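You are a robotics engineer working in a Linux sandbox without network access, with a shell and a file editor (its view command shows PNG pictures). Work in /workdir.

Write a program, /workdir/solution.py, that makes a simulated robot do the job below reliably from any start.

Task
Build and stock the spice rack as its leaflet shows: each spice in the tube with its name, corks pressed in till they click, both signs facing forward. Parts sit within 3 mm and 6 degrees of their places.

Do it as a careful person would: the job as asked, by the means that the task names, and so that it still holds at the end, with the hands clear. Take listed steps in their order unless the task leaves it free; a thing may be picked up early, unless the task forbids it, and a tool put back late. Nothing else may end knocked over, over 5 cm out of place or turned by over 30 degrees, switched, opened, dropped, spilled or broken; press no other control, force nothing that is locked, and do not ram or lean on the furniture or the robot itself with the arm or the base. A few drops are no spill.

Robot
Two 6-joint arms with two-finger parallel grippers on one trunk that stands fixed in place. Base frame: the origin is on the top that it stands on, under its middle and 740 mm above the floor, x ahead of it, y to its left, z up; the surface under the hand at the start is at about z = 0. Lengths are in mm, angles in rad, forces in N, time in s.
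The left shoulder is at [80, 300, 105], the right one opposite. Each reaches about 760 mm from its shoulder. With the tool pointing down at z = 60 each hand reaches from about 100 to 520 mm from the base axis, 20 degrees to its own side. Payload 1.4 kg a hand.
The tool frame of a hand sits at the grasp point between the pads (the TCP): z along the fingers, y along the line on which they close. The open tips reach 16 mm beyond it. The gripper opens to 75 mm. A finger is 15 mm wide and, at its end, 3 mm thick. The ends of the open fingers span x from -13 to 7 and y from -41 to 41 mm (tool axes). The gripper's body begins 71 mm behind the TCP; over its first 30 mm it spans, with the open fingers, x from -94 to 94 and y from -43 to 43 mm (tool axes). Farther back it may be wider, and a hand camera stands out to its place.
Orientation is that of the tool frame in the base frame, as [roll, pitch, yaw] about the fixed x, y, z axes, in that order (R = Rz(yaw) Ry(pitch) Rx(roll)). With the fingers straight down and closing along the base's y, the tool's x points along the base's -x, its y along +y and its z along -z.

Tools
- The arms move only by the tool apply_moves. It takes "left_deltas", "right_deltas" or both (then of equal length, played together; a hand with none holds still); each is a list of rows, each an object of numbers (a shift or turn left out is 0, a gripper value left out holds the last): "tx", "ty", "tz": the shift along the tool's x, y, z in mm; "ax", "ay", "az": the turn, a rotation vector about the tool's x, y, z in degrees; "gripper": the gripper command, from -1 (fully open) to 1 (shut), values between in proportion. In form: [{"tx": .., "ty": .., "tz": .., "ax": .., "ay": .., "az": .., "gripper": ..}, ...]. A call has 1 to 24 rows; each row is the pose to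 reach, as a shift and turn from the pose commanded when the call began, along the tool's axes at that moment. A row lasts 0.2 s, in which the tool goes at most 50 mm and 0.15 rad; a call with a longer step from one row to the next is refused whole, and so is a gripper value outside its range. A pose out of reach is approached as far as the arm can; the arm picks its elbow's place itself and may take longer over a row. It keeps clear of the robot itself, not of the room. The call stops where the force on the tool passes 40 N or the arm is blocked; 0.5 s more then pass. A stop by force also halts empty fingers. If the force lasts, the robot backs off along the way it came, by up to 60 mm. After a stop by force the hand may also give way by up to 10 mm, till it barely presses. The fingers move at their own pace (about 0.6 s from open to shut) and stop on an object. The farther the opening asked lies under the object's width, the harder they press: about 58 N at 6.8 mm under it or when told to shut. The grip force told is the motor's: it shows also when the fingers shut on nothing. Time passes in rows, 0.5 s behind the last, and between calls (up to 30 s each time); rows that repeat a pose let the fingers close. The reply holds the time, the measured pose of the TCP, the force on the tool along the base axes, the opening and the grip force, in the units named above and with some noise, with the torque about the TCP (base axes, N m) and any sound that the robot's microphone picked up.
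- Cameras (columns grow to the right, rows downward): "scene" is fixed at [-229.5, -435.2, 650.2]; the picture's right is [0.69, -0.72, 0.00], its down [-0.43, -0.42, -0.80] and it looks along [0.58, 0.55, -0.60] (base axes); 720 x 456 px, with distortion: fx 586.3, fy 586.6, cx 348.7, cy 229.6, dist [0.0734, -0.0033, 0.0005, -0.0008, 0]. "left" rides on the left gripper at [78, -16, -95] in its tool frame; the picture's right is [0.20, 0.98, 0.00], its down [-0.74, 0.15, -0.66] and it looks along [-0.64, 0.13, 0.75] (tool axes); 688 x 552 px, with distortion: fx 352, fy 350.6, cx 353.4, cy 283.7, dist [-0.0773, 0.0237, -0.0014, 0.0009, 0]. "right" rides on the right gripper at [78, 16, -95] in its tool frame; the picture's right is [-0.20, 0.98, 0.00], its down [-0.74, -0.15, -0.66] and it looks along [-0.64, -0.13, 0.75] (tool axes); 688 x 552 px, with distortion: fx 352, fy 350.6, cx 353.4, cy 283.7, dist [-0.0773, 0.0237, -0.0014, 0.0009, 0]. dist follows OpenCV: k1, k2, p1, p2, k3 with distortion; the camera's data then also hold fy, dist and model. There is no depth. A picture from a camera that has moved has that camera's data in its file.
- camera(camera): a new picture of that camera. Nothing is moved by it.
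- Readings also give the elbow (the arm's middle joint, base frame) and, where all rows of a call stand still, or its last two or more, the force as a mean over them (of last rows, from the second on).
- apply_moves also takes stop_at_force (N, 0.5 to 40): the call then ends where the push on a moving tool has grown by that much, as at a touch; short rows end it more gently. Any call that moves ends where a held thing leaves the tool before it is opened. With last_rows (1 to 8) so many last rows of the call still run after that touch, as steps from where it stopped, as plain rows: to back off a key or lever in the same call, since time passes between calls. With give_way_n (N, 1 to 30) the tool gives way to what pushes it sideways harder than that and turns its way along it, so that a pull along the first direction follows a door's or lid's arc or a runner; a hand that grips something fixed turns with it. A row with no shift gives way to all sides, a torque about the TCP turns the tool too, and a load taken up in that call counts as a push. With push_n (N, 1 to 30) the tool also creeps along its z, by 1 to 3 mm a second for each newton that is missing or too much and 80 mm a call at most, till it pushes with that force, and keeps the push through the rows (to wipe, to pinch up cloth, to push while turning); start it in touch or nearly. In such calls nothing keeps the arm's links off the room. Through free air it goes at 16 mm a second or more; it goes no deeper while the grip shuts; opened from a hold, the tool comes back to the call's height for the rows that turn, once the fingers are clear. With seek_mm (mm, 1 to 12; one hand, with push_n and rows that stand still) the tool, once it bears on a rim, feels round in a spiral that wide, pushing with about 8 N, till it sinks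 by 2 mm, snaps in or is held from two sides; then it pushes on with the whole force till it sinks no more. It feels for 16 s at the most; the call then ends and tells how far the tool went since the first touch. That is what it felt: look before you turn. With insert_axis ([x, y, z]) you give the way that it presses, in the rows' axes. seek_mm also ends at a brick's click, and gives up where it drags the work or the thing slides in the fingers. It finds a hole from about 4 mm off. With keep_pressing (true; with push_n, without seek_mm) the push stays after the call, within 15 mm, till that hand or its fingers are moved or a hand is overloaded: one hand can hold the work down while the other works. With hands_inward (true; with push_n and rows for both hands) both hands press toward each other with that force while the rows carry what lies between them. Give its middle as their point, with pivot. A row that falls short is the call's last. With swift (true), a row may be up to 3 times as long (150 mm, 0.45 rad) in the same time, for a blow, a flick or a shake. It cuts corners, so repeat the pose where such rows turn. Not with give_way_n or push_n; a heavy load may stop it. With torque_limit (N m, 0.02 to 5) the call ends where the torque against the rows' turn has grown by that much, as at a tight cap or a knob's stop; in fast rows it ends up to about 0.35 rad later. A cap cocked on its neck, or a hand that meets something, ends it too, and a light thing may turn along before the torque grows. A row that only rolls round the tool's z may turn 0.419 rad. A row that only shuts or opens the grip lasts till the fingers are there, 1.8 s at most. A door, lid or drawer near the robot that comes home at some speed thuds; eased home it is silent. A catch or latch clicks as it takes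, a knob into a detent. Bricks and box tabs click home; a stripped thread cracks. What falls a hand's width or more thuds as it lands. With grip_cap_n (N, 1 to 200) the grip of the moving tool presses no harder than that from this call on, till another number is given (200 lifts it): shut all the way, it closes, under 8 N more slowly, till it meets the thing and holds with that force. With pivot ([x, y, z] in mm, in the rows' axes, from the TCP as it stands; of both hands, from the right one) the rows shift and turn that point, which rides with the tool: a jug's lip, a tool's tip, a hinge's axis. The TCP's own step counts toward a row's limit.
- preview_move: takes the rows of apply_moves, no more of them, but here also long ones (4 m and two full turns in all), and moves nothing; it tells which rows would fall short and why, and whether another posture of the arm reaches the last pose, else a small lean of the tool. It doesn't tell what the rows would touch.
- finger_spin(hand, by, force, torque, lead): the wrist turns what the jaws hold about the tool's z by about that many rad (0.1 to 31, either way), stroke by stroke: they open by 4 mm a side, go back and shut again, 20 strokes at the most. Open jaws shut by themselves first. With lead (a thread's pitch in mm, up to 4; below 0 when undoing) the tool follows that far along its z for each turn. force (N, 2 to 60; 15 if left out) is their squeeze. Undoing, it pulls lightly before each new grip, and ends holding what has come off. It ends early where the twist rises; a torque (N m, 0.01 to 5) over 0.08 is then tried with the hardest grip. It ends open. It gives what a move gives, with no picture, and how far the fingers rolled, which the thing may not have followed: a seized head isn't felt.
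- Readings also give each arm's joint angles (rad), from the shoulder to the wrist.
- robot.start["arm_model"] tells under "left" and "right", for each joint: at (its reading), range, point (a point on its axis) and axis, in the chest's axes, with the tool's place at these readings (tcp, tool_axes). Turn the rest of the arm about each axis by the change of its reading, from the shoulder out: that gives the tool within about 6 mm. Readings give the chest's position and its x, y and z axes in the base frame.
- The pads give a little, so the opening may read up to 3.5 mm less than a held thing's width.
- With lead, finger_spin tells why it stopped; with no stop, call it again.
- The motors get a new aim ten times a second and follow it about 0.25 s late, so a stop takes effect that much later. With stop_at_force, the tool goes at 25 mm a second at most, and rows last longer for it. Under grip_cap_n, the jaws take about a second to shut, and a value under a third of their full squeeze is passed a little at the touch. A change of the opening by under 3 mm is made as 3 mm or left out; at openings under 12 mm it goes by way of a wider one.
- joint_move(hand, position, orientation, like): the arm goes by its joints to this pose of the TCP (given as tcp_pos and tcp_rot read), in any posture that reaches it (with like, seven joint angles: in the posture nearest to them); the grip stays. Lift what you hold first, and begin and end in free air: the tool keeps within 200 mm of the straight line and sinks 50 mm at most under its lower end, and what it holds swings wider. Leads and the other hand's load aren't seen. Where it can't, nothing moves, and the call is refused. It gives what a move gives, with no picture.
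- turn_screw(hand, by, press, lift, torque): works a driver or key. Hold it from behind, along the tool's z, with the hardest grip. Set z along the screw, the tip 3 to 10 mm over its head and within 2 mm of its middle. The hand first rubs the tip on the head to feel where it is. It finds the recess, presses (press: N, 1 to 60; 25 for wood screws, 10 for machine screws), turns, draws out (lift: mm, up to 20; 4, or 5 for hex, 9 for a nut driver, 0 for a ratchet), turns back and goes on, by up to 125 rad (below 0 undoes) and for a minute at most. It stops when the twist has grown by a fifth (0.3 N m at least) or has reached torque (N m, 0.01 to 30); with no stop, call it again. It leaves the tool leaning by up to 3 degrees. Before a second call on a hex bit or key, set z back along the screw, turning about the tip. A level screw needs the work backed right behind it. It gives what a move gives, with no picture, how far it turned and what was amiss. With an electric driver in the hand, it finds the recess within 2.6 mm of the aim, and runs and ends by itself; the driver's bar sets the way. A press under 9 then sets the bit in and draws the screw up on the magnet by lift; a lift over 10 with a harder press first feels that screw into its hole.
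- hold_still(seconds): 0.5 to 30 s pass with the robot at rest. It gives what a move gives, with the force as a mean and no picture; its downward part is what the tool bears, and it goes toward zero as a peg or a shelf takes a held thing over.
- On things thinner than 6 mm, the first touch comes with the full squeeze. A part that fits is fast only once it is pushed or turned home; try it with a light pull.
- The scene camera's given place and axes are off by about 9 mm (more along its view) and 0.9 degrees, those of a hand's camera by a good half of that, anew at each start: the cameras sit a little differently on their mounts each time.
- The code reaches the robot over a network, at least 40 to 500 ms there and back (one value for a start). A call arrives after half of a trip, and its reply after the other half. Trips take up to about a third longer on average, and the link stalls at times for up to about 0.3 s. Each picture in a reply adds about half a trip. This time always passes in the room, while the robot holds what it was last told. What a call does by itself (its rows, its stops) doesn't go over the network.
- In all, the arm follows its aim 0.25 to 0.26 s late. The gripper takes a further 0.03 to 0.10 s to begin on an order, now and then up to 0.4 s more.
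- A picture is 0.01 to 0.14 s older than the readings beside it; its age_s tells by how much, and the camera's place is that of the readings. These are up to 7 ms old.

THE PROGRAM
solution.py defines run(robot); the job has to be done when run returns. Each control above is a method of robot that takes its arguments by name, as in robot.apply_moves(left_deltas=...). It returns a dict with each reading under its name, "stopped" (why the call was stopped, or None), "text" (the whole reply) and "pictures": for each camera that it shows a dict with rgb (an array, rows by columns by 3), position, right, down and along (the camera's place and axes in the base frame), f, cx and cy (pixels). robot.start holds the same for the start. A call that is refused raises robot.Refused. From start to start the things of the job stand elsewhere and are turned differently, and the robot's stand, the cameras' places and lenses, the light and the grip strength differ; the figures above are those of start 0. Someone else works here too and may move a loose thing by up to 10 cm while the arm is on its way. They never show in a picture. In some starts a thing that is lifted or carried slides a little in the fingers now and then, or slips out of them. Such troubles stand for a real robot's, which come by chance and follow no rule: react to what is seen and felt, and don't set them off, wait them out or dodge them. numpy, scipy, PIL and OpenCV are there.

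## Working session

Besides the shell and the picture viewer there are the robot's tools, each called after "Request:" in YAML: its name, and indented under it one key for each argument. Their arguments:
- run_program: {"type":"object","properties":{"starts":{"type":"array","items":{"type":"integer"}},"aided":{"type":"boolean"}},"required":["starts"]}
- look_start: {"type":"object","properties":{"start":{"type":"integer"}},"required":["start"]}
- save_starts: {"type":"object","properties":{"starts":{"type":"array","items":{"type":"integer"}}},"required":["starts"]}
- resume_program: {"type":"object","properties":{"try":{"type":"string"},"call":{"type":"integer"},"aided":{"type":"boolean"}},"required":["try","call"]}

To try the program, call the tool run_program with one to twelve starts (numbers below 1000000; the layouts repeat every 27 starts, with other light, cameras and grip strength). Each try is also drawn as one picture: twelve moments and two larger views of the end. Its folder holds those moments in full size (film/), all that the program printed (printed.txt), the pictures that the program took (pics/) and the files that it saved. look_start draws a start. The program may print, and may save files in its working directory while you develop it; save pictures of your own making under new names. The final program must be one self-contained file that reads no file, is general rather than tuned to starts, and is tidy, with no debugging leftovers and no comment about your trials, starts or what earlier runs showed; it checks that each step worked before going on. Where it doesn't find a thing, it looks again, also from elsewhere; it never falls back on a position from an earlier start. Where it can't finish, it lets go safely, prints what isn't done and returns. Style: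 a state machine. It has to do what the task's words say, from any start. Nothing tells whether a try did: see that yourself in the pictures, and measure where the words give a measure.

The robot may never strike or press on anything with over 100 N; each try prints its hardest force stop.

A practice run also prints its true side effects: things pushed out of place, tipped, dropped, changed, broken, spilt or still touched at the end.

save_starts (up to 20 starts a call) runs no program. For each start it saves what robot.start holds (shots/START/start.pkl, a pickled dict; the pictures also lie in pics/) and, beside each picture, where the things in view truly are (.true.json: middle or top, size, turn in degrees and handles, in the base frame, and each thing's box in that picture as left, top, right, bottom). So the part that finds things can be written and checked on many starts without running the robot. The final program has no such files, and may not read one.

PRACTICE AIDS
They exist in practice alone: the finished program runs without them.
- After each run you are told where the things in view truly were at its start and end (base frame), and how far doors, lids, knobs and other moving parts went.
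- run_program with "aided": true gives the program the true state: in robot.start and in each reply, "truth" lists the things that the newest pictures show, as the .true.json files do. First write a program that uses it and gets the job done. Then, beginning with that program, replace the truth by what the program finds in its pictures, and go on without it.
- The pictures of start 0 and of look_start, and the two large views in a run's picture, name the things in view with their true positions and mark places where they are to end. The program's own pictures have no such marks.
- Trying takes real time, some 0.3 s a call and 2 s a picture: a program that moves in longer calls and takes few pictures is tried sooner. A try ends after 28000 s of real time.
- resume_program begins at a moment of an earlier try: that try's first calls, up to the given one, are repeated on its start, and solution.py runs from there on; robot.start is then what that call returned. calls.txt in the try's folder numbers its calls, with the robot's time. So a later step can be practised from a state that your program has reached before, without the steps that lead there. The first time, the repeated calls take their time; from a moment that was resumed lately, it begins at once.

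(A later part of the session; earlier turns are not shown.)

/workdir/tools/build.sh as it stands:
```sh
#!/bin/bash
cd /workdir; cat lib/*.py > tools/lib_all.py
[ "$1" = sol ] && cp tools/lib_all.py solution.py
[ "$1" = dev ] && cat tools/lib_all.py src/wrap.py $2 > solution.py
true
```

Request:
run_program:
  starts: [247,248,249,250,251,252,253,254,255,256,257,258]

```text
start 247: the program ran to its end; ended at 1870 s after 605 calls; force stops 0; side effects: none; picture: runs/042_start247/film.png
truly, at the start (base frame, mm): rack base middle [417.0, 84.0, 11.0], turned -84.0 degrees; top rail middle [190.0, 159.0, 6.0], turned 0.0 degrees; rack upright middle [377.0, -107.0, 42.0], turned -90.0 degrees; rack upright middle [377.0, -163.0, 42.0], turned -90.0 degrees; red-labelled tube middle [164.0, 298.0, 53.0], turned 64.0 degrees; long cinnamon bark middle [428.0, 266.0, 45.0], turned -95.0 degrees; blue-labelled tube middle [433.0, 325.0, 58.0], turned -95.0 degrees; vanilla pod bundle middle [338.0, 273.0, 47.0], turned -95.0 degrees; green-labelled tube middle [239.0, 15.0, 53.0], turned 129.0 degrees; lemongrass stalk middle [248.0, 281.0, 47.0], turned -95.0 degrees; header sign middle [451.0, -135.0, 90.0], turned -90.0 degrees; price sign middle [310.0, -135.0, 23.0], turned -90.0 degrees; cork stopper middle [121.0, -72.0, 13.0], turned 176.0 degrees; cork stopper middle [139.0, 0.0, 13.0], turned 156.0 degrees; cork stopper middle [313.0, 28.0, 13.0], turned -71.0 degrees; iron bridge middle [410.0, -315.0, 27.0], turned -90.0 degrees
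truly, at the end (base frame, mm): rack base middle [417.0, 84.0, 11.0], turned -84.0 degrees; top rail middle [418.0, 84.0, 76.0], turned -84.0 degrees; rack upright middle [409.0, 174.0, 46.0], turned -84.0 degrees; rack upright middle [427.0, -5.0, 46.0], turned -84.0 degrees; red-labelled tube middle [412.0, 136.0, 63.0], turned -5.0 degrees; long cinnamon bark middle [413.0, 136.0, 54.0], turned -113.0 degrees; blue-labelled tube middle [417.0, 85.0, 63.0], turned -129.0 degrees; vanilla pod bundle middle [416.0, 85.0, 56.0], turned -115.0 degrees; green-labelled tube middle [422.0, 33.0, 63.0], turned 150.0 degrees; lemongrass stalk middle [422.0, 33.0, 56.0], turned -175.0 degrees; header sign middle [454.0, 89.0, 95.0], turned -84.0 degrees; price sign middle [382.0, 81.0, 28.0], turned -84.0 degrees; cork stopper middle [417.0, 85.0, 117.0], turned -147.0 degrees; cork stopper middle [412.0, 136.0, 117.0], turned -167.0 degrees; cork stopper middle [422.0, 33.0, 117.0], turned -80.0 degrees; napkin middle [128.0, 517.0, 17.0], its own corners [[145.0, 559.0, 1.0], [205.0, 531.0, 13.0], [173.0, 482.0, 10.0], [17.0, 543.0, 1.0]], 30% lying open
left upright: in place
right upright: in place
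top rail: in place
red tube: in place
blue tube: in place
green tube: in place
cinnamon: in place
vanilla: in place
lemongrass: in place
cork of the red tube: in place
cork of the blue tube: in place
cork of the green tube: in place
price sign: in place
header sign: in place
The spice rack is built and stocked.

start 248: the program ran to its end; ended at 2279 s after 652 calls; force stops 0; side effects: none; picture: runs/042_start248/film.png
truly, at the start (base frame, mm): rack base middle [338.0, 380.0, 11.0], turned -91.0 degrees; top rail middle [232.0, 340.0, 6.0], turned 80.0 degrees; rack upright middle [377.0, 193.0, 42.0], turned -90.0 degrees; rack upright middle [377.0, 137.0, 42.0], turned -90.0 degrees; red-labelled tube middle [95.0, 509.0, 53.0], turned -3.0 degrees; long cinnamon bark middle [427.0, 549.0, 45.0], turned -90.0 degrees; blue-labelled tube middle [397.0, 661.0, 53.0], turned 9.0 degrees; vanilla pod bundle middle [337.0, 549.0, 47.0], turned -90.0 degrees; green-labelled tube middle [312.0, 660.0, 53.0], turned 62.0 degrees; lemongrass stalk middle [247.0, 549.0, 47.0], turned -90.0 degrees; header sign middle [451.0, 165.0, 90.0], turned -90.0 degrees; price sign middle [310.0, 165.0, 23.0], turned -90.0 degrees; cork stopper middle [147.0, 444.0, 13.0], turned -149.0 degrees; cork stopper middle [208.0, 16.0, 13.0], turned -16.0 degrees; steel crank middle [367.0, -381.0, 9.0], turned -90.0 degrees; walnut mill box middle [402.0, -210.0, 67.0], turned -90.0 degrees
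truly, at the end (base frame, mm): rack base middle [338.0, 380.0, 11.0], turned -91.0 degrees; top rail middle [339.0, 380.0, 76.0], turned 89.0 degrees; rack upright middle [337.0, 290.0, 46.0], turned -91.0 degrees; rack upright middle [340.0, 470.0, 46.0], turned -91.0 degrees; red-labelled tube middle [340.0, 431.0, 63.0], turned -81.0 degrees; long cinnamon bark middle [340.0, 431.0, 54.0], turned -76.0 degrees; blue-labelled tube middle [339.0, 380.0, 63.0], turned -22.0 degrees; vanilla pod bundle middle [339.0, 379.0, 56.0], turned -121.0 degrees; green-labelled tube middle [338.0, 328.0, 63.0], turned 16.0 degrees; lemongrass stalk middle [338.0, 328.0, 56.0], turned -133.0 degrees; header sign middle [375.0, 380.0, 95.0], turned -91.0 degrees; price sign middle [304.0, 380.0, 28.0], turned -91.0 degrees; cork stopper middle [339.0, 380.0, 117.0], turned -58.0 degrees; cork stopper middle [340.0, 431.0, 117.0], turned -104.0 degrees; cork stopper middle [338.0, 328.0, 117.0], turned 104.0 degrees; filling stand middle [337.0, 580.0, 9.0], turned -90.0 degrees
left upright: in place
right upright: in place
top rail: in place
red tube: in place
blue tube: in place
green tube: in place
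cinnamon: in place
vanilla: in place
lemongrass: in place
cork of the red tube: in place
cork of the blue tube: in place
cork of the green tube: in place
price sign: in place
header sign: in place
The spice rack is built and stocked.

start 249: the program ran to its end; ended at 1681 s after 556 calls; force stops 0; side effects: none; picture: runs/042_start249/film.png
truly, at the start (base frame, mm): rack base middle [376.0, 388.0, 11.0], turned -107.0 degrees; top rail middle [203.0, 378.0, 6.0], turned -55.0 degrees; rack upright middle [375.0, 204.0, 42.0], turned -91.0 degrees; rack upright middle [374.0, 148.0, 42.0], turned -91.0 degrees; red-labelled tube middle [92.0, 531.0, 53.0], turned 87.0 degrees; long cinnamon bark middle [409.0, 561.0, 45.0], turned -93.0 degrees; blue-labelled tube middle [338.0, 670.0, 53.0], turned -169.0 degrees; vanilla pod bundle middle [319.0, 566.0, 47.0], turned -93.0 degrees; green-labelled tube middle [78.0, 459.0, 53.0], turned -144.0 degrees; lemongrass stalk middle [229.0, 571.0, 47.0], turned -93.0 degrees; header sign middle [448.0, 174.0, 90.0], turned -91.0 degrees; price sign middle [307.0, 177.0, 23.0], turned -91.0 degrees; cork stopper middle [122.0, 93.0, 13.0], turned -150.0 degrees; cork stopper middle [102.0, 172.0, 13.0], turned 105.0 degrees; steel crank middle [367.0, -381.0, 9.0], turned -90.0 degrees; card stand middle [379.0, 176.0, 20.0], turned -91.0 degrees
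truly, at the end (base frame, mm): rack base middle [376.0, 388.0, 11.0], turned -107.0 degrees; top rail middle [377.0, 388.0, 76.0], turned 73.0 degrees; rack upright middle [351.0, 302.0, 46.0], turned -107.0 degrees; rack upright middle [402.0, 475.0, 46.0], turned -106.0 degrees; red-labelled tube middle [392.0, 438.0, 63.0], turned 25.0 degrees; long cinnamon bark middle [392.0, 437.0, 54.0], turned -106.0 degrees; blue-labelled tube middle [377.0, 388.0, 63.0], turned 159.0 degrees; vanilla pod bundle middle [377.0, 387.0, 56.0], turned -122.0 degrees; green-labelled tube middle [362.0, 338.0, 63.0], turned 112.0 degrees; lemongrass stalk middle [362.0, 337.0, 56.0], turned -150.0 degrees; header sign middle [412.0, 379.0, 95.0], turned -107.0 degrees; price sign middle [343.0, 397.0, 28.0], turned -106.0 degrees; cork stopper middle [377.0, 388.0, 117.0], turned -140.0 degrees; cork stopper middle [392.0, 438.0, 117.0], turned -61.0 degrees; cork stopper middle [362.0, 338.0, 117.0], turned 179.0 degrees; filling stand middle [320.0, 597.0, 9.0], turned -93.0 degrees
left upright: in place
right upright: in place
top rail: in place
red tube: in place
blue tube: in place
green tube: in place
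cinnamon: in place
vanilla: in place
lemongrass: in place
cork of the red tube: in place
cork of the blue tube: in place
cork of the green tube: in place
price sign: in place
header sign: in place
The spice rack is built and stocked.

start 250: the program ran to its end; ended at 1918 s after 599 calls; force stops 0; side effects: none; picture: runs/042_start250/film.png
truly, at the start (base frame, mm): rack base middle [371.0, 58.0, 11.0], turned -87.0 degrees; top rail middle [245.0, 56.0, 6.0], turned -92.0 degrees; rack upright middle [349.0, -125.0, 42.0], turned -84.0 degrees; rack upright middle [355.0, -181.0, 42.0], turned -84.0 degrees; red-labelled tube middle [180.0, 321.0, 53.0], turned -113.0 degrees; long cinnamon bark middle [438.0, 244.0, 45.0], turned -89.0 degrees; blue-labelled tube middle [436.0, 304.0, 58.0], turned -89.0 degrees; vanilla pod bundle middle [348.0, 241.0, 47.0], turned -89.0 degrees; green-labelled tube middle [353.0, 363.0, 53.0], turned -53.0 degrees; lemongrass stalk middle [258.0, 239.0, 47.0], turned -89.0 degrees; header sign middle [425.0, -145.0, 90.0], turned -84.0 degrees; price sign middle [286.0, -160.0, 23.0], turned -84.0 degrees; cork stopper middle [492.0, -188.0, 13.0], turned 93.0 degrees; cork stopper middle [148.0, 139.0, 13.0], turned 58.0 degrees; cork stopper middle [152.0, -31.0, 13.0], turned 57.0 degrees; iron bridge middle [410.0, -315.0, 27.0], turned -90.0 degrees
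truly, at the end (base frame, mm): rack base middle [370.0, 58.0, 11.0], turned -87.0 degrees; top rail middle [370.0, 58.0, 76.0], turned -86.0 degrees; rack upright middle [365.0, 148.0, 46.0], turned -86.0 degrees; rack upright middle [376.0, -32.0, 46.0], turned -87.0 degrees; red-labelled tube middle [367.0, 110.0, 63.0], turned 175.0 degrees; long cinnamon bark middle [369.0, 109.0, 54.0], turned -101.0 degrees; blue-labelled tube middle [370.0, 58.0, 63.0], turned -133.0 degrees; vanilla pod bundle middle [373.0, 55.0, 56.0], turned -117.0 degrees; green-labelled tube middle [373.0, 6.0, 63.0], turned -110.0 degrees; lemongrass stalk middle [374.0, 7.0, 56.0], turned -145.0 degrees; header sign middle [406.0, 60.0, 95.0], turned -87.0 degrees; price sign middle [336.0, 55.0, 28.0], turned -86.0 degrees; cork stopper middle [373.0, 6.0, 117.0], turned -131.0 degrees; cork stopper middle [367.0, 110.0, 117.0], turned 20.0 degrees; cork stopper middle [370.0, 58.0, 117.0], turned 76.0 degrees; napkin middle [128.0, 517.0, 17.0], its own corners [[145.0, 559.0, 1.0], [205.0, 531.0, 13.0], [173.0, 482.0, 10.0], [17.0, 543.0, 1.0]], 30% lying open
cork of the green tube: found
left upright: in place
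right upright: in place
REACH: the top rail has been moved
top rail: in place
red tube: in place
blue tube: in place
green tube: in place
cinnamon: in place
vanilla: in place
lemongrass: in place
cork of the red tube: in place
cork of the blue tube: in place
cork of the green tube: in place
price sign: in place
header sign: in place
The spice rack is built and stocked.

start 251: the program ran to its end; ended at 1873 s after 599 calls; force stops 0; side effects: none; picture: runs/042_start251/film.png
truly, at the start (base frame, mm): rack base middle [407.0, 84.0, 11.0], turned -100.0 degrees; top rail middle [191.0, 137.0, 6.0], turned -11.0 degrees; rack upright middle [277.0, -109.0, 42.0], turned -88.0 degrees; rack upright middle [279.0, -165.0, 42.0], turned -88.0 degrees; red-labelled tube middle [337.0, 309.0, 58.0], turned -90.0 degrees; long cinnamon bark middle [427.0, 249.0, 45.0], turned -90.0 degrees; blue-labelled tube middle [269.0, 363.0, 53.0], turned 112.0 degrees; vanilla pod bundle middle [337.0, 249.0, 47.0], turned -90.0 degrees; green-labelled tube middle [386.0, 361.0, 53.0], turned 57.0 degrees; lemongrass stalk middle [247.0, 249.0, 47.0], turned -90.0 degrees; header sign middle [352.0, -135.0, 90.0], turned -88.0 degrees; price sign middle [211.0, -139.0, 23.0], turned -88.0 degrees; cork stopper middle [212.0, -15.0, 13.0], turned 6.0 degrees; cork stopper middle [128.0, 7.0, 13.0], turned -119.0 degrees; cork stopper middle [296.0, -15.0, 13.0], turned -58.0 degrees; iron bridge middle [410.0, -315.0, 27.0], turned -90.0 degrees
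truly, at the end (base frame, mm): rack base middle [407.0, 84.0, 11.0], turned -100.0 degrees; top rail middle [407.0, 84.0, 76.0], turned -101.0 degrees; rack upright middle [424.0, 172.0, 46.0], turned -101.0 degrees; rack upright middle [391.0, -5.0, 46.0], turned -100.0 degrees; red-labelled tube middle [416.0, 135.0, 63.0], turned -115.0 degrees; long cinnamon bark middle [418.0, 135.0, 54.0], turned -115.0 degrees; blue-labelled tube middle [407.0, 84.0, 63.0], turned 57.0 degrees; vanilla pod bundle middle [408.0, 83.0, 56.0], turned -100.0 degrees; green-labelled tube middle [398.0, 32.0, 63.0], turned 5.0 degrees; lemongrass stalk middle [397.0, 33.0, 56.0], turned -141.0 degrees; header sign middle [442.0, 78.0, 95.0], turned -100.0 degrees; price sign middle [373.0, 91.0, 28.0], turned -100.0 degrees; cork stopper middle [416.0, 135.0, 117.0], turned 10.0 degrees; cork stopper middle [407.0, 84.0, 117.0], turned -99.0 degrees; cork stopper middle [398.0, 32.0, 117.0], turned -54.0 degrees; napkin middle [128.0, 517.0, 17.0], its own corners [[145.0, 559.0, 1.0], [205.0, 531.0, 13.0], [173.0, 482.0, 10.0], [17.0, 543.0, 1.0]], 30% lying open
left upright: in place
right upright: in place
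top rail: in place
red tube: in place
blue tube: in place
green tube: in place
cinnamon: in place
vanilla: in place
lemongrass: in place
cork of the red tube: in place
cork of the blue tube: in place
cork of the green tube: in place
price sign: in place
header sign: in place
The spice rack is built and stocked.

start 252: the program ran to its end; ended at 1770 s after 540 calls; force stops 0; side effects: none; picture: runs/042_start252/film.png
truly, at the start (base frame, mm): rack base middle [369.0, 267.0, 11.0], turned -110.0 degrees; top rail middle [172.0, 273.0, 6.0], turned 76.0 degrees; rack upright middle [377.0, 93.0, 42.0], turned -90.0 degrees; rack upright middle [377.0, 37.0, 42.0], turned -90.0 degrees; long cinnamon bark middle [427.0, 449.0, 45.0], turned -90.0 degrees; blue-labelled tube middle [150.0, 555.0, 53.0], turned 76.0 degrees; vanilla pod bundle middle [337.0, 449.0, 47.0], turned -90.0 degrees; green-labelled tube middle [519.0, 503.0, 53.0], turned 178.0 degrees; lemongrass stalk middle [247.0, 449.0, 47.0], turned -90.0 degrees; header sign middle [451.0, 65.0, 90.0], turned -90.0 degrees; price sign middle [310.0, 65.0, 23.0], turned -90.0 degrees; cork stopper middle [160.0, -84.0, 13.0], turned -132.0 degrees; cork stopper middle [181.0, 51.0, 13.0], turned -75.0 degrees; cork stopper middle [249.0, -9.0, 13.0], turned 178.0 degrees; walnut mill box middle [402.0, -310.0, 67.0], turned -90.0 degrees; napkin middle [128.0, 717.0, 17.0], its own corners [[145.0, 759.0, 1.0], [205.0, 731.0, 13.0], [173.0, 682.0, 10.0], [17.0, 743.0, 1.0]], 30% lying open
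truly, at the end (base frame, mm): rack base middle [369.0, 267.0, 11.0], turned -110.0 degrees; top rail middle [368.0, 267.0, 76.0], turned 70.0 degrees; rack upright middle [338.0, 182.0, 46.0], turned -110.0 degrees; rack upright middle [399.0, 352.0, 46.0], turned -110.0 degrees; red-labelled tube middle [386.0, 315.0, 63.0], turned -55.0 degrees; long cinnamon bark middle [386.0, 316.0, 54.0], turned -110.0 degrees; blue-labelled tube middle [368.0, 266.0, 63.0], turned -3.0 degrees; vanilla pod bundle middle [368.0, 267.0, 56.0], turned -123.0 degrees; green-labelled tube middle [350.0, 218.0, 63.0], turned 143.0 degrees; lemongrass stalk middle [349.0, 219.0, 56.0], turned -155.0 degrees; header sign middle [403.0, 256.0, 95.0], turned -110.0 degrees; price sign middle [336.0, 279.0, 28.0], turned -110.0 degrees; cork stopper middle [386.0, 315.0, 117.0], turned 29.0 degrees; cork stopper middle [350.0, 218.0, 117.0], turned -80.0 degrees; cork stopper middle [368.0, 266.0, 117.0], turned -68.0 degrees; filling stand middle [337.0, 480.0, 9.0], turned -90.0 degrees
left upright: in place
right upright: in place
top rail: in place
red tube: in place
blue tube: in place
green tube: in place
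cinnamon: in place
vanilla: in place
lemongrass: in place
cork of the red tube: in place
cork of the blue tube: in place
cork of the green tube: in place
price sign: in place
header sign: in place
The spice rack is built and stocked.

start 253: the program ran to its end; ended at 2111 s after 682 calls; force stops 0; side effects: none; picture: runs/042_start253/film.png
truly, at the start (base frame, mm): rack base middle [398.0, 195.0, 11.0], turned -97.0 degrees; top rail middle [188.0, 112.0, 6.0], turned -7.0 degrees; rack upright middle [316.0, 14.0, 42.0], turned -87.0 degrees; rack upright middle [319.0, -42.0, 42.0], turned -87.0 degrees; red-labelled tube middle [172.0, 372.0, 53.0], turned -43.0 degrees; long cinnamon bark middle [427.0, 349.0, 45.0], turned -90.0 degrees; blue-labelled tube middle [132.0, 442.0, 53.0], turned 105.0 degrees; vanilla pod bundle middle [337.0, 349.0, 47.0], turned -90.0 degrees; green-labelled tube middle [162.0, 297.0, 53.0], turned -148.0 degrees; lemongrass stalk middle [247.0, 349.0, 47.0], turned -90.0 degrees; header sign middle [392.0, -10.0, 90.0], turned -87.0 degrees; price sign middle [251.0, -18.0, 23.0], turned -87.0 degrees; cork stopper middle [273.0, 270.0, 13.0], turned 114.0 degrees; cork stopper middle [183.0, -48.0, 13.0], turned -69.0 degrees; burr spindle middle [465.0, -250.0, 64.0], turned -90.0 degrees; iron bridge middle [410.0, -215.0, 27.0], turned -90.0 degrees
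truly, at the end (base frame, mm): rack base middle [398.0, 195.0, 11.0], turned -97.0 degrees; top rail middle [397.0, 196.0, 76.0], turned -97.0 degrees; rack upright middle [387.0, 106.0, 46.0], turned -97.0 degrees; rack upright middle [408.0, 285.0, 46.0], turned -97.0 degrees; red-labelled tube middle [403.0, 247.0, 63.0], turned -124.0 degrees; long cinnamon bark middle [405.0, 246.0, 54.0], turned -95.0 degrees; blue-labelled tube middle [397.0, 195.0, 63.0], turned -21.0 degrees; vanilla pod bundle middle [396.0, 196.0, 56.0], turned -126.0 degrees; green-labelled tube middle [391.0, 144.0, 63.0], turned 98.0 degrees; lemongrass stalk middle [391.0, 144.0, 56.0], turned -156.0 degrees; header sign middle [434.0, 191.0, 95.0], turned -97.0 degrees; price sign middle [363.0, 199.0, 28.0], turned -97.0 degrees; cork stopper middle [391.0, 144.0, 117.0], turned 147.0 degrees; cork stopper middle [397.0, 195.0, 117.0], turned 34.0 degrees; cork stopper middle [403.0, 247.0, 117.0], turned 0.0 degrees; napkin middle [128.0, 617.0, 17.0], its own corners [[145.0, 659.0, 1.0], [205.0, 631.0, 13.0], [173.0, 582.0, 10.0], [17.0, 643.0, 1.0]], 30% lying open
cork of the green tube: found
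left upright: in place
right upright: in place
GRASP: the left arm didn't get through: stopped in row 5 (left hand): the held thing left the tool; the commanded pose is now the measured one
top rail: found
top rail: in place
red tube: in place
blue tube: in place
GRASP: the right arm didn't get through: it fell short
GRASP: the right arm didn't get through: it fell short
green tube: in place
cinnamon: in place
vanilla: in place
lemongrass: in place
cork of the red tube: in place
cork of the blue tube: in place
cork of the green tube: in place
price sign: in place
header sign: in place
The spice rack is built and stocked.

start 254: the program ran to its end; ended at 1804 s after 562 calls; force stops 0; side effects: none; picture: runs/042_start254/film.png
truly, at the start (base frame, mm): rack base middle [415.0, 267.0, 11.0], turned -94.0 degrees; top rail middle [287.0, 293.0, 6.0], turned -88.0 degrees; rack upright middle [361.0, 93.0, 42.0], turned -89.0 degrees; rack upright middle [362.0, 37.0, 42.0], turned -89.0 degrees; red-labelled tube middle [503.0, 556.0, 53.0], turned -6.0 degrees; long cinnamon bark middle [427.0, 449.0, 45.0], turned -90.0 degrees; blue-labelled tube middle [109.0, 491.0, 53.0], turned -167.0 degrees; vanilla pod bundle middle [337.0, 449.0, 47.0], turned -90.0 degrees; green-labelled tube middle [221.0, 364.0, 53.0], turned 92.0 degrees; lemongrass stalk middle [247.0, 449.0, 47.0], turned -90.0 degrees; header sign middle [435.0, 67.0, 90.0], turned -89.0 degrees; price sign middle [294.0, 64.0, 23.0], turned -89.0 degrees; cork stopper middle [222.0, 28.0, 13.0], turned -83.0 degrees; cork stopper middle [110.0, -22.0, 13.0], turned -31.0 degrees; cork stopper middle [206.0, 209.0, 13.0], turned 18.0 degrees; walnut mill box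 middle [402.0, -310.0, 67.0], turned -90.0 degrees
truly, at the end (base frame, mm): rack base middle [415.0, 266.0, 11.0], turned -94.0 degrees; top rail middle [415.0, 266.0, 76.0], turned 86.0 degrees; rack upright middle [409.0, 176.0, 46.0], turned -94.0 degrees; rack upright middle [421.0, 356.0, 46.0], turned -94.0 degrees; red-labelled tube middle [420.0, 318.0, 63.0], turned -26.0 degrees; long cinnamon bark middle [419.0, 318.0, 54.0], turned -110.0 degrees; blue-labelled tube middle [416.0, 265.0, 63.0], turned 84.0 degrees; vanilla pod bundle middle [415.0, 265.0, 56.0], turned -124.0 degrees; green-labelled tube middle [412.0, 214.0, 63.0], turned 28.0 degrees; lemongrass stalk middle [413.0, 214.0, 56.0], turned -154.0 degrees; header sign middle [452.0, 264.0, 95.0], turned -94.0 degrees; price sign middle [380.0, 268.0, 28.0], turned -94.0 degrees; cork stopper middle [412.0, 214.0, 117.0], turned -86.0 degrees; cork stopper middle [420.0, 318.0, 117.0], turned 54.0 degrees; cork stopper middle [416.0, 265.0, 117.0], turned -1.0 degrees; filling stand middle [337.0, 480.0, 9.0], turned -90.0 degrees
left upright: in place
right upright: in place
top rail: in place
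red tube: in place
blue tube: in place
green tube: in place
cinnamon: in place
vanilla: in place
lemongrass: in place
cork of the red tube: in place
cork of the blue tube: in place
cork of the green tube: in place
price sign: in place
header sign: in place
The spice rack is built and stocked.

start 255: the program ran to its end; ended at 1938 s after 624 calls; force stops 0; side effects: none; picture: runs/042_start255/film.png
truly, at the start (base frame, mm): rack base middle [384.0, 72.0, 11.0], turned -92.0 degrees; top rail middle [251.0, 81.0, 6.0], turned -86.0 degrees; rack upright middle [332.0, -103.0, 42.0], turned -101.0 degrees; rack upright middle [321.0, -157.0, 42.0], turned -101.0 degrees; red-labelled tube middle [275.0, 364.0, 53.0], turned 173.0 degrees; long cinnamon bark middle [417.0, 238.0, 45.0], turned -92.0 degrees; blue-labelled tube middle [119.0, 164.0, 53.0], turned 117.0 degrees; vanilla pod bundle middle [327.0, 241.0, 47.0], turned -92.0 degrees; green-labelled tube middle [181.0, 145.0, 53.0], turned -138.0 degrees; lemongrass stalk middle [237.0, 244.0, 47.0], turned -92.0 degrees; header sign middle [399.0, -145.0, 90.0], turned -101.0 degrees; price sign middle [261.0, -117.0, 23.0], turned -101.0 degrees; cork stopper middle [178.0, -89.0, 13.0], turned -26.0 degrees; cork stopper middle [153.0, 39.0, 13.0], turned -115.0 degrees; cork stopper middle [169.0, -178.0, 13.0], turned -7.0 degrees; iron bridge middle [410.0, -315.0, 27.0], turned -90.0 degrees
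truly, at the end (base frame, mm): rack base middle [384.0, 72.0, 11.0], turned -91.0 degrees; top rail middle [384.0, 72.0, 76.0], turned -91.0 degrees; rack upright middle [386.0, 162.0, 46.0], turned -91.0 degrees; rack upright middle [382.0, -18.0, 46.0], turned -91.0 degrees; red-labelled tube middle [385.0, 124.0, 63.0], turned 112.0 degrees; long cinnamon bark middle [384.0, 124.0, 54.0], turned -120.0 degrees; blue-labelled tube middle [384.0, 72.0, 63.0], turned -155.0 degrees; vanilla pod bundle middle [383.0, 73.0, 56.0], turned -107.0 degrees; green-labelled tube middle [383.0, 20.0, 63.0], turned -170.0 degrees; lemongrass stalk middle [383.0, 20.0, 56.0], turned -166.0 degrees; header sign middle [421.0, 72.0, 95.0], turned -91.0 degrees; price sign middle [349.0, 72.0, 28.0], turned -91.0 degrees; cork stopper middle [385.0, 124.0, 117.0], turned 3.0 degrees; cork stopper middle [383.0, 20.0, 117.0], turned -100.0 degrees; cork stopper middle [384.0, 72.0, 117.0], turned 8.0 degrees; napkin middle [128.0, 517.0, 17.0], its own corners [[145.0, 559.0, 1.0], [205.0, 531.0, 13.0], [173.0, 482.0, 10.0], [17.0, 543.0, 1.0]], 30% lying open
left upright: in place
right upright: in place
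top rail: in place
red tube: in place
blue tube: in place
green tube: in place
cinnamon: in place
vanilla: in place
lemongrass: in place
cork of the red tube: in place
cork of the blue tube: in place
cork of the green tube: in place
price sign: in place
header sign: in place
The spice rack is built and stocked.

start 256: the program ran to its end; ended at 1851 s after 598 calls; force stops 0; side effects: none; picture: runs/042_start256/film.png
truly, at the start (base frame, mm): rack base middle [353.0, 95.0, 11.0], turned -93.0 degrees; top rail middle [254.0, 84.0, 6.0], turned -93.0 degrees; rack upright middle [338.0, -113.0, 42.0], turned -86.0 degrees; rack upright middle [342.0, -169.0, 42.0], turned -86.0 degrees; red-labelled tube middle [144.0, 130.0, 53.0], turned 102.0 degrees; long cinnamon bark middle [430.0, 265.0, 45.0], turned -92.0 degrees; blue-labelled tube middle [439.0, 84.0, 53.0], turned -100.0 degrees; vanilla pod bundle middle [340.0, 268.0, 47.0], turned -92.0 degrees; green-labelled tube middle [149.0, 216.0, 53.0], turned -38.0 degrees; lemongrass stalk middle [250.0, 272.0, 47.0], turned -92.0 degrees; header sign middle [413.0, -136.0, 90.0], turned -86.0 degrees; price sign middle [273.0, -146.0, 23.0], turned -86.0 degrees; cork stopper middle [149.0, -151.0, 13.0], turned 142.0 degrees; cork stopper middle [168.0, -53.0, 13.0], turned 17.0 degrees; cork stopper middle [175.0, 39.0, 13.0], turned 43.0 degrees; iron bridge middle [410.0, -315.0, 27.0], turned -90.0 degrees
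truly, at the end (base frame, mm): rack base middle [353.0, 95.0, 11.0], turned -93.0 degrees; top rail middle [353.0, 95.0, 76.0], turned -92.0 degrees; rack upright middle [356.0, 185.0, 46.0], turned -92.0 degrees; rack upright middle [349.0, 5.0, 46.0], turned -92.0 degrees; red-labelled tube middle [355.0, 147.0, 63.0], turned 100.0 degrees; long cinnamon bark middle [356.0, 147.0, 54.0], turned -122.0 degrees; blue-labelled tube middle [352.0, 95.0, 63.0], turned -117.0 degrees; vanilla pod bundle middle [354.0, 94.0, 56.0], turned -121.0 degrees; green-labelled tube middle [350.0, 44.0, 63.0], turned -70.0 degrees; lemongrass stalk middle [351.0, 44.0, 56.0], turned -164.0 degrees; header sign middle [390.0, 93.0, 95.0], turned -93.0 degrees; price sign middle [318.0, 96.0, 28.0], turned -92.0 degrees; cork stopper middle [352.0, 95.0, 117.0], turned 155.0 degrees; cork stopper middle [355.0, 147.0, 117.0], turned 30.0 degrees; cork stopper middle [350.0, 44.0, 117.0], turned 56.0 degrees; napkin middle [128.0, 517.0, 17.0], its own corners [[145.0, 559.0, 1.0], [205.0, 531.0, 13.0], [173.0, 482.0, 10.0], [17.0, 543.0, 1.0]], 30% lying open
left upright: in place
right upright: in place
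top rail: in place
red tube: in place
blue tube: in place
green tube: in place
cinnamon: in place
vanilla: in place
lemongrass: in place
cork of the red tube: in place
cork of the blue tube: in place
cork of the green tube: in place
price sign: in place
header sign: in place
The spice rack is built and stocked.

start 257: the program ran to its end; ended at 2018 s after 603 calls; force stops 0; side effects: none; picture: runs/042_start257/film.png
truly, at the start (base frame, mm): rack base middle [388.0, 279.0, 11.0], turned -91.0 degrees; top rail middle [260.0, 263.0, 6.0], turned -70.0 degrees; rack upright middle [377.0, 93.0, 42.0], turned -90.0 degrees; rack upright middle [377.0, 37.0, 42.0], turned -90.0 degrees; red-labelled tube middle [100.0, 451.0, 53.0], turned -113.0 degrees; long cinnamon bark middle [416.0, 439.0, 45.0], turned -92.0 degrees; blue-labelled tube middle [456.0, 561.0, 53.0], turned -114.0 degrees; vanilla pod bundle middle [326.0, 442.0, 47.0], turned -92.0 degrees; green-labelled tube middle [337.0, 564.0, 53.0], turned -92.0 degrees; lemongrass stalk middle [236.0, 444.0, 47.0], turned -92.0 degrees; header sign middle [451.0, 65.0, 90.0], turned -90.0 degrees; price sign middle [310.0, 65.0, 23.0], turned -90.0 degrees; cork stopper middle [139.0, 146.0, 13.0], turned 176.0 degrees; cork stopper middle [211.0, -60.0, 13.0], turned 136.0 degrees; cork stopper middle [109.0, 34.0, 13.0], turned 32.0 degrees; walnut mill box middle [402.0, -310.0, 67.0], turned -90.0 degrees
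truly, at the end (base frame, mm): rack base middle [387.0, 279.0, 11.0], turned -91.0 degrees; top rail middle [387.0, 279.0, 76.0], turned -91.0 degrees; rack upright middle [385.0, 189.0, 46.0], turned -91.0 degrees; rack upright middle [389.0, 369.0, 46.0], turned -91.0 degrees; red-labelled tube middle [388.0, 330.0, 63.0], turned 131.0 degrees; long cinnamon bark middle [389.0, 330.0, 54.0], turned -122.0 degrees; blue-labelled tube middle [387.0, 279.0, 63.0], turned -144.0 degrees; vanilla pod bundle middle [388.0, 279.0, 56.0], turned -121.0 degrees; green-labelled tube middle [387.0, 227.0, 63.0], turned -155.0 degrees; lemongrass stalk middle [388.0, 227.0, 56.0], turned -153.0 degrees; header sign middle [424.0, 277.0, 95.0], turned -91.0 degrees; price sign middle [353.0, 278.0, 28.0], turned -91.0 degrees; cork stopper middle [388.0, 330.0, 117.0], turned -106.0 degrees; cork stopper middle [387.0, 227.0, 117.0], turned 151.0 degrees; cork stopper middle [387.0, 279.0, 117.0], turned 135.0 degrees; filling stand middle [327.0, 473.0, 9.0], turned -92.0 degrees
left upright: in place
right upright: in place
top rail: in place
red tube: in place
blue tube: in place
green tube: in place
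cinnamon: in place
vanilla: in place
lemongrass: in place
cork of the red tube: in place
cork of the blue tube: in place
cork of the green tube: in place
price sign: in place
header sign: in place
The spice rack is built and stocked.

start 258: the program ran to its end; ended at 1761 s after 568 calls; force stops 0; side effects: none; picture: runs/042_start258/film.png
truly, at the start (base frame, mm): rack base middle [370.0, 62.0, 11.0], turned -88.0 degrees; top rail middle [156.0, 48.0, 6.0], turned -94.0 degrees; rack upright middle [377.0, -107.0, 42.0], turned -90.0 degrees; rack upright middle [377.0, -163.0, 42.0], turned -90.0 degrees; red-labelled tube middle [229.0, 60.0, 53.0], turned -91.0 degrees; long cinnamon bark middle [376.0, 233.0, 45.0], turned -91.0 degrees; blue-labelled tube middle [469.0, 37.0, 53.0], turned 54.0 degrees; vanilla pod bundle middle [286.0, 234.0, 47.0], turned -91.0 degrees; green-labelled tube middle [450.0, 267.0, 53.0], turned 1.0 degrees; lemongrass stalk middle [197.0, 234.0, 47.0], turned -91.0 degrees; header sign middle [451.0, -135.0, 90.0], turned -90.0 degrees; price sign middle [310.0, -135.0, 23.0], turned -90.0 degrees; cork stopper middle [209.0, -124.0, 13.0], turned 26.0 degrees; cork stopper middle [280.0, -23.0, 13.0], turned 168.0 degrees; cork stopper middle [195.0, -257.0, 13.0], turned 19.0 degrees; iron bridge middle [410.0, -315.0, 27.0], turned -90.0 degrees
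truly, at the end (base frame, mm): rack base middle [369.0, 62.0, 11.0], turned -88.0 degrees; top rail middle [368.0, 63.0, 76.0], turned -87.0 degrees; rack upright middle [373.0, -28.0, 46.0], turned -87.0 degrees; rack upright middle [365.0, 152.0, 46.0], turned -88.0 degrees; red-labelled tube middle [366.0, 114.0, 63.0], turned -58.0 degrees; long cinnamon bark middle [367.0, 114.0, 54.0], turned -102.0 degrees; blue-labelled tube middle [369.0, 62.0, 63.0], turned 28.0 degrees; vanilla pod bundle middle [367.0, 63.0, 56.0], turned -117.0 degrees; green-labelled tube middle [371.0, 10.0, 63.0], turned -40.0 degrees; lemongrass stalk middle [370.0, 9.0, 56.0], turned -116.0 degrees; header sign middle [406.0, 63.0, 95.0], turned -88.0 degrees; price sign middle [334.0, 61.0, 28.0], turned -87.0 degrees; cork stopper middle [369.0, 62.0, 117.0], turned 44.0 degrees; cork stopper middle [366.0, 114.0, 117.0], turned -175.0 degrees; cork stopper middle [371.0, 10.0, 117.0], turned 50.0 degrees; napkin middle [128.0, 517.0, 17.0], its own corners [[145.0, 559.0, 1.0], [205.0, 531.0, 13.0], [173.0, 482.0, 10.0], [17.0, 543.0, 1.0]], 30% lying open
left upright: in place
right upright: in place
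top rail: in place
red tube: in place
blue tube: in place
green tube: in place
cinnamon: in place
vanilla: in place
lemongrass: in place
cork of the red tube: in place
cork of the blue tube: in place
cork of the green tube: in place
price sign: in place
header sign: in place
The spice rack is built and stocked.
```

```bash
cd /workdir; ls runs/042_start250 runs/042_start250/film; grep -n "short" runs/042_start253/calls.txt | head; sed -n 1,5p runs/042_start253/calls.txt
```

```text
runs/042_start250:
calls.txt
film
film.png
pics
printed.txt
solution.py

runs/042_start250/film:
00_0s.png
01_51s.png
02_90s.png
03_185s.png
04_303s.png
05_431s.png
06_669s.png
07_884s.png
08_1094s.png
09_1350s.png
10_1581s.png
11_1918s.png
1 2.3 s apply_moves
2 3.2 s joint_move
3 6.2 s apply_moves
4 7.1 s apply_moves
5 7.4 s camera
```

View /workdir/runs/042_start250/film.png

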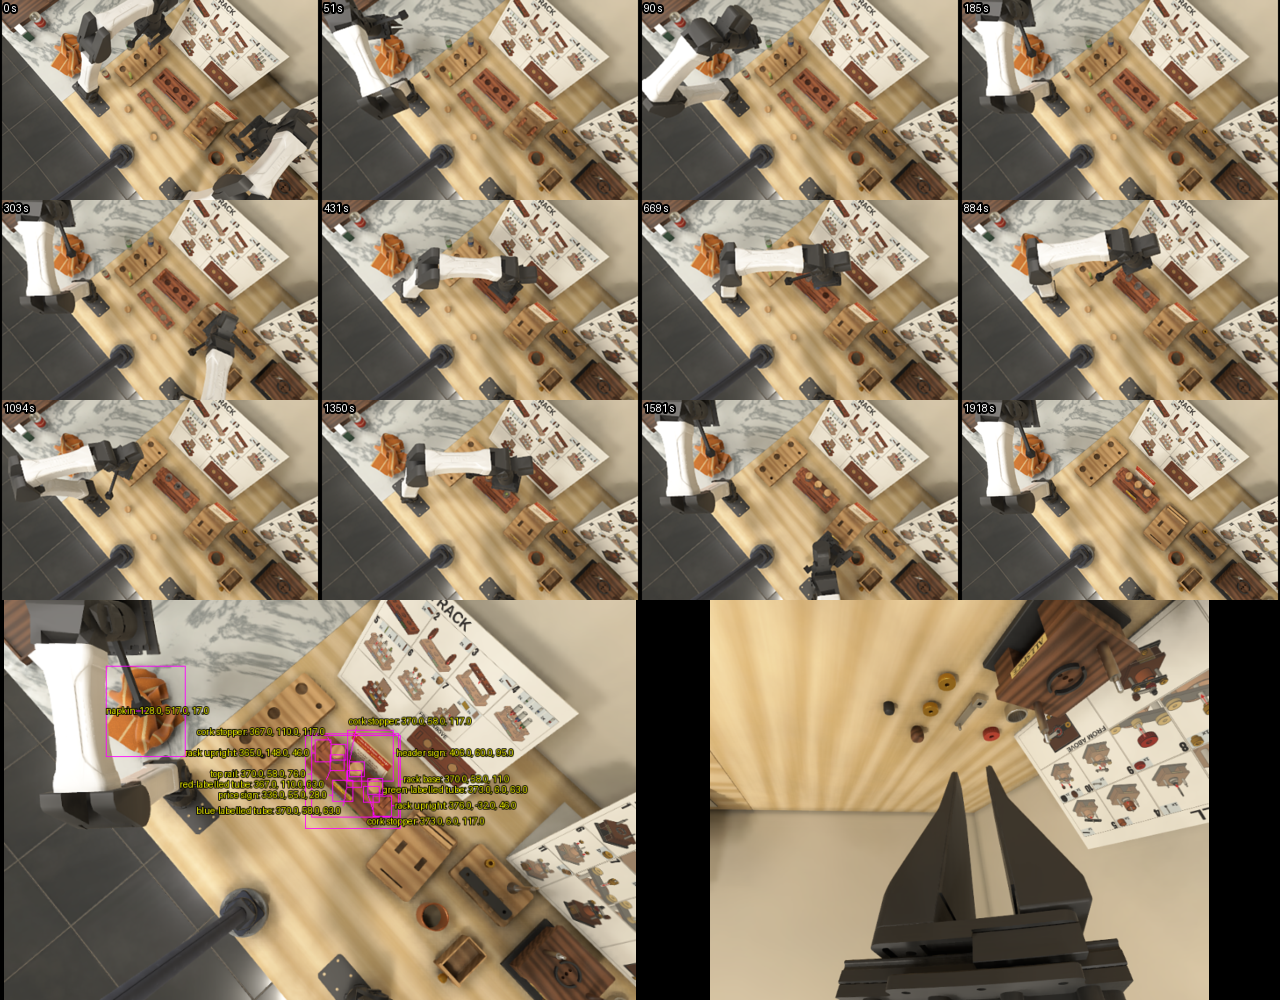

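```bash
cd /workdir; tools/build.sh dev
```

```text
(no output)
```

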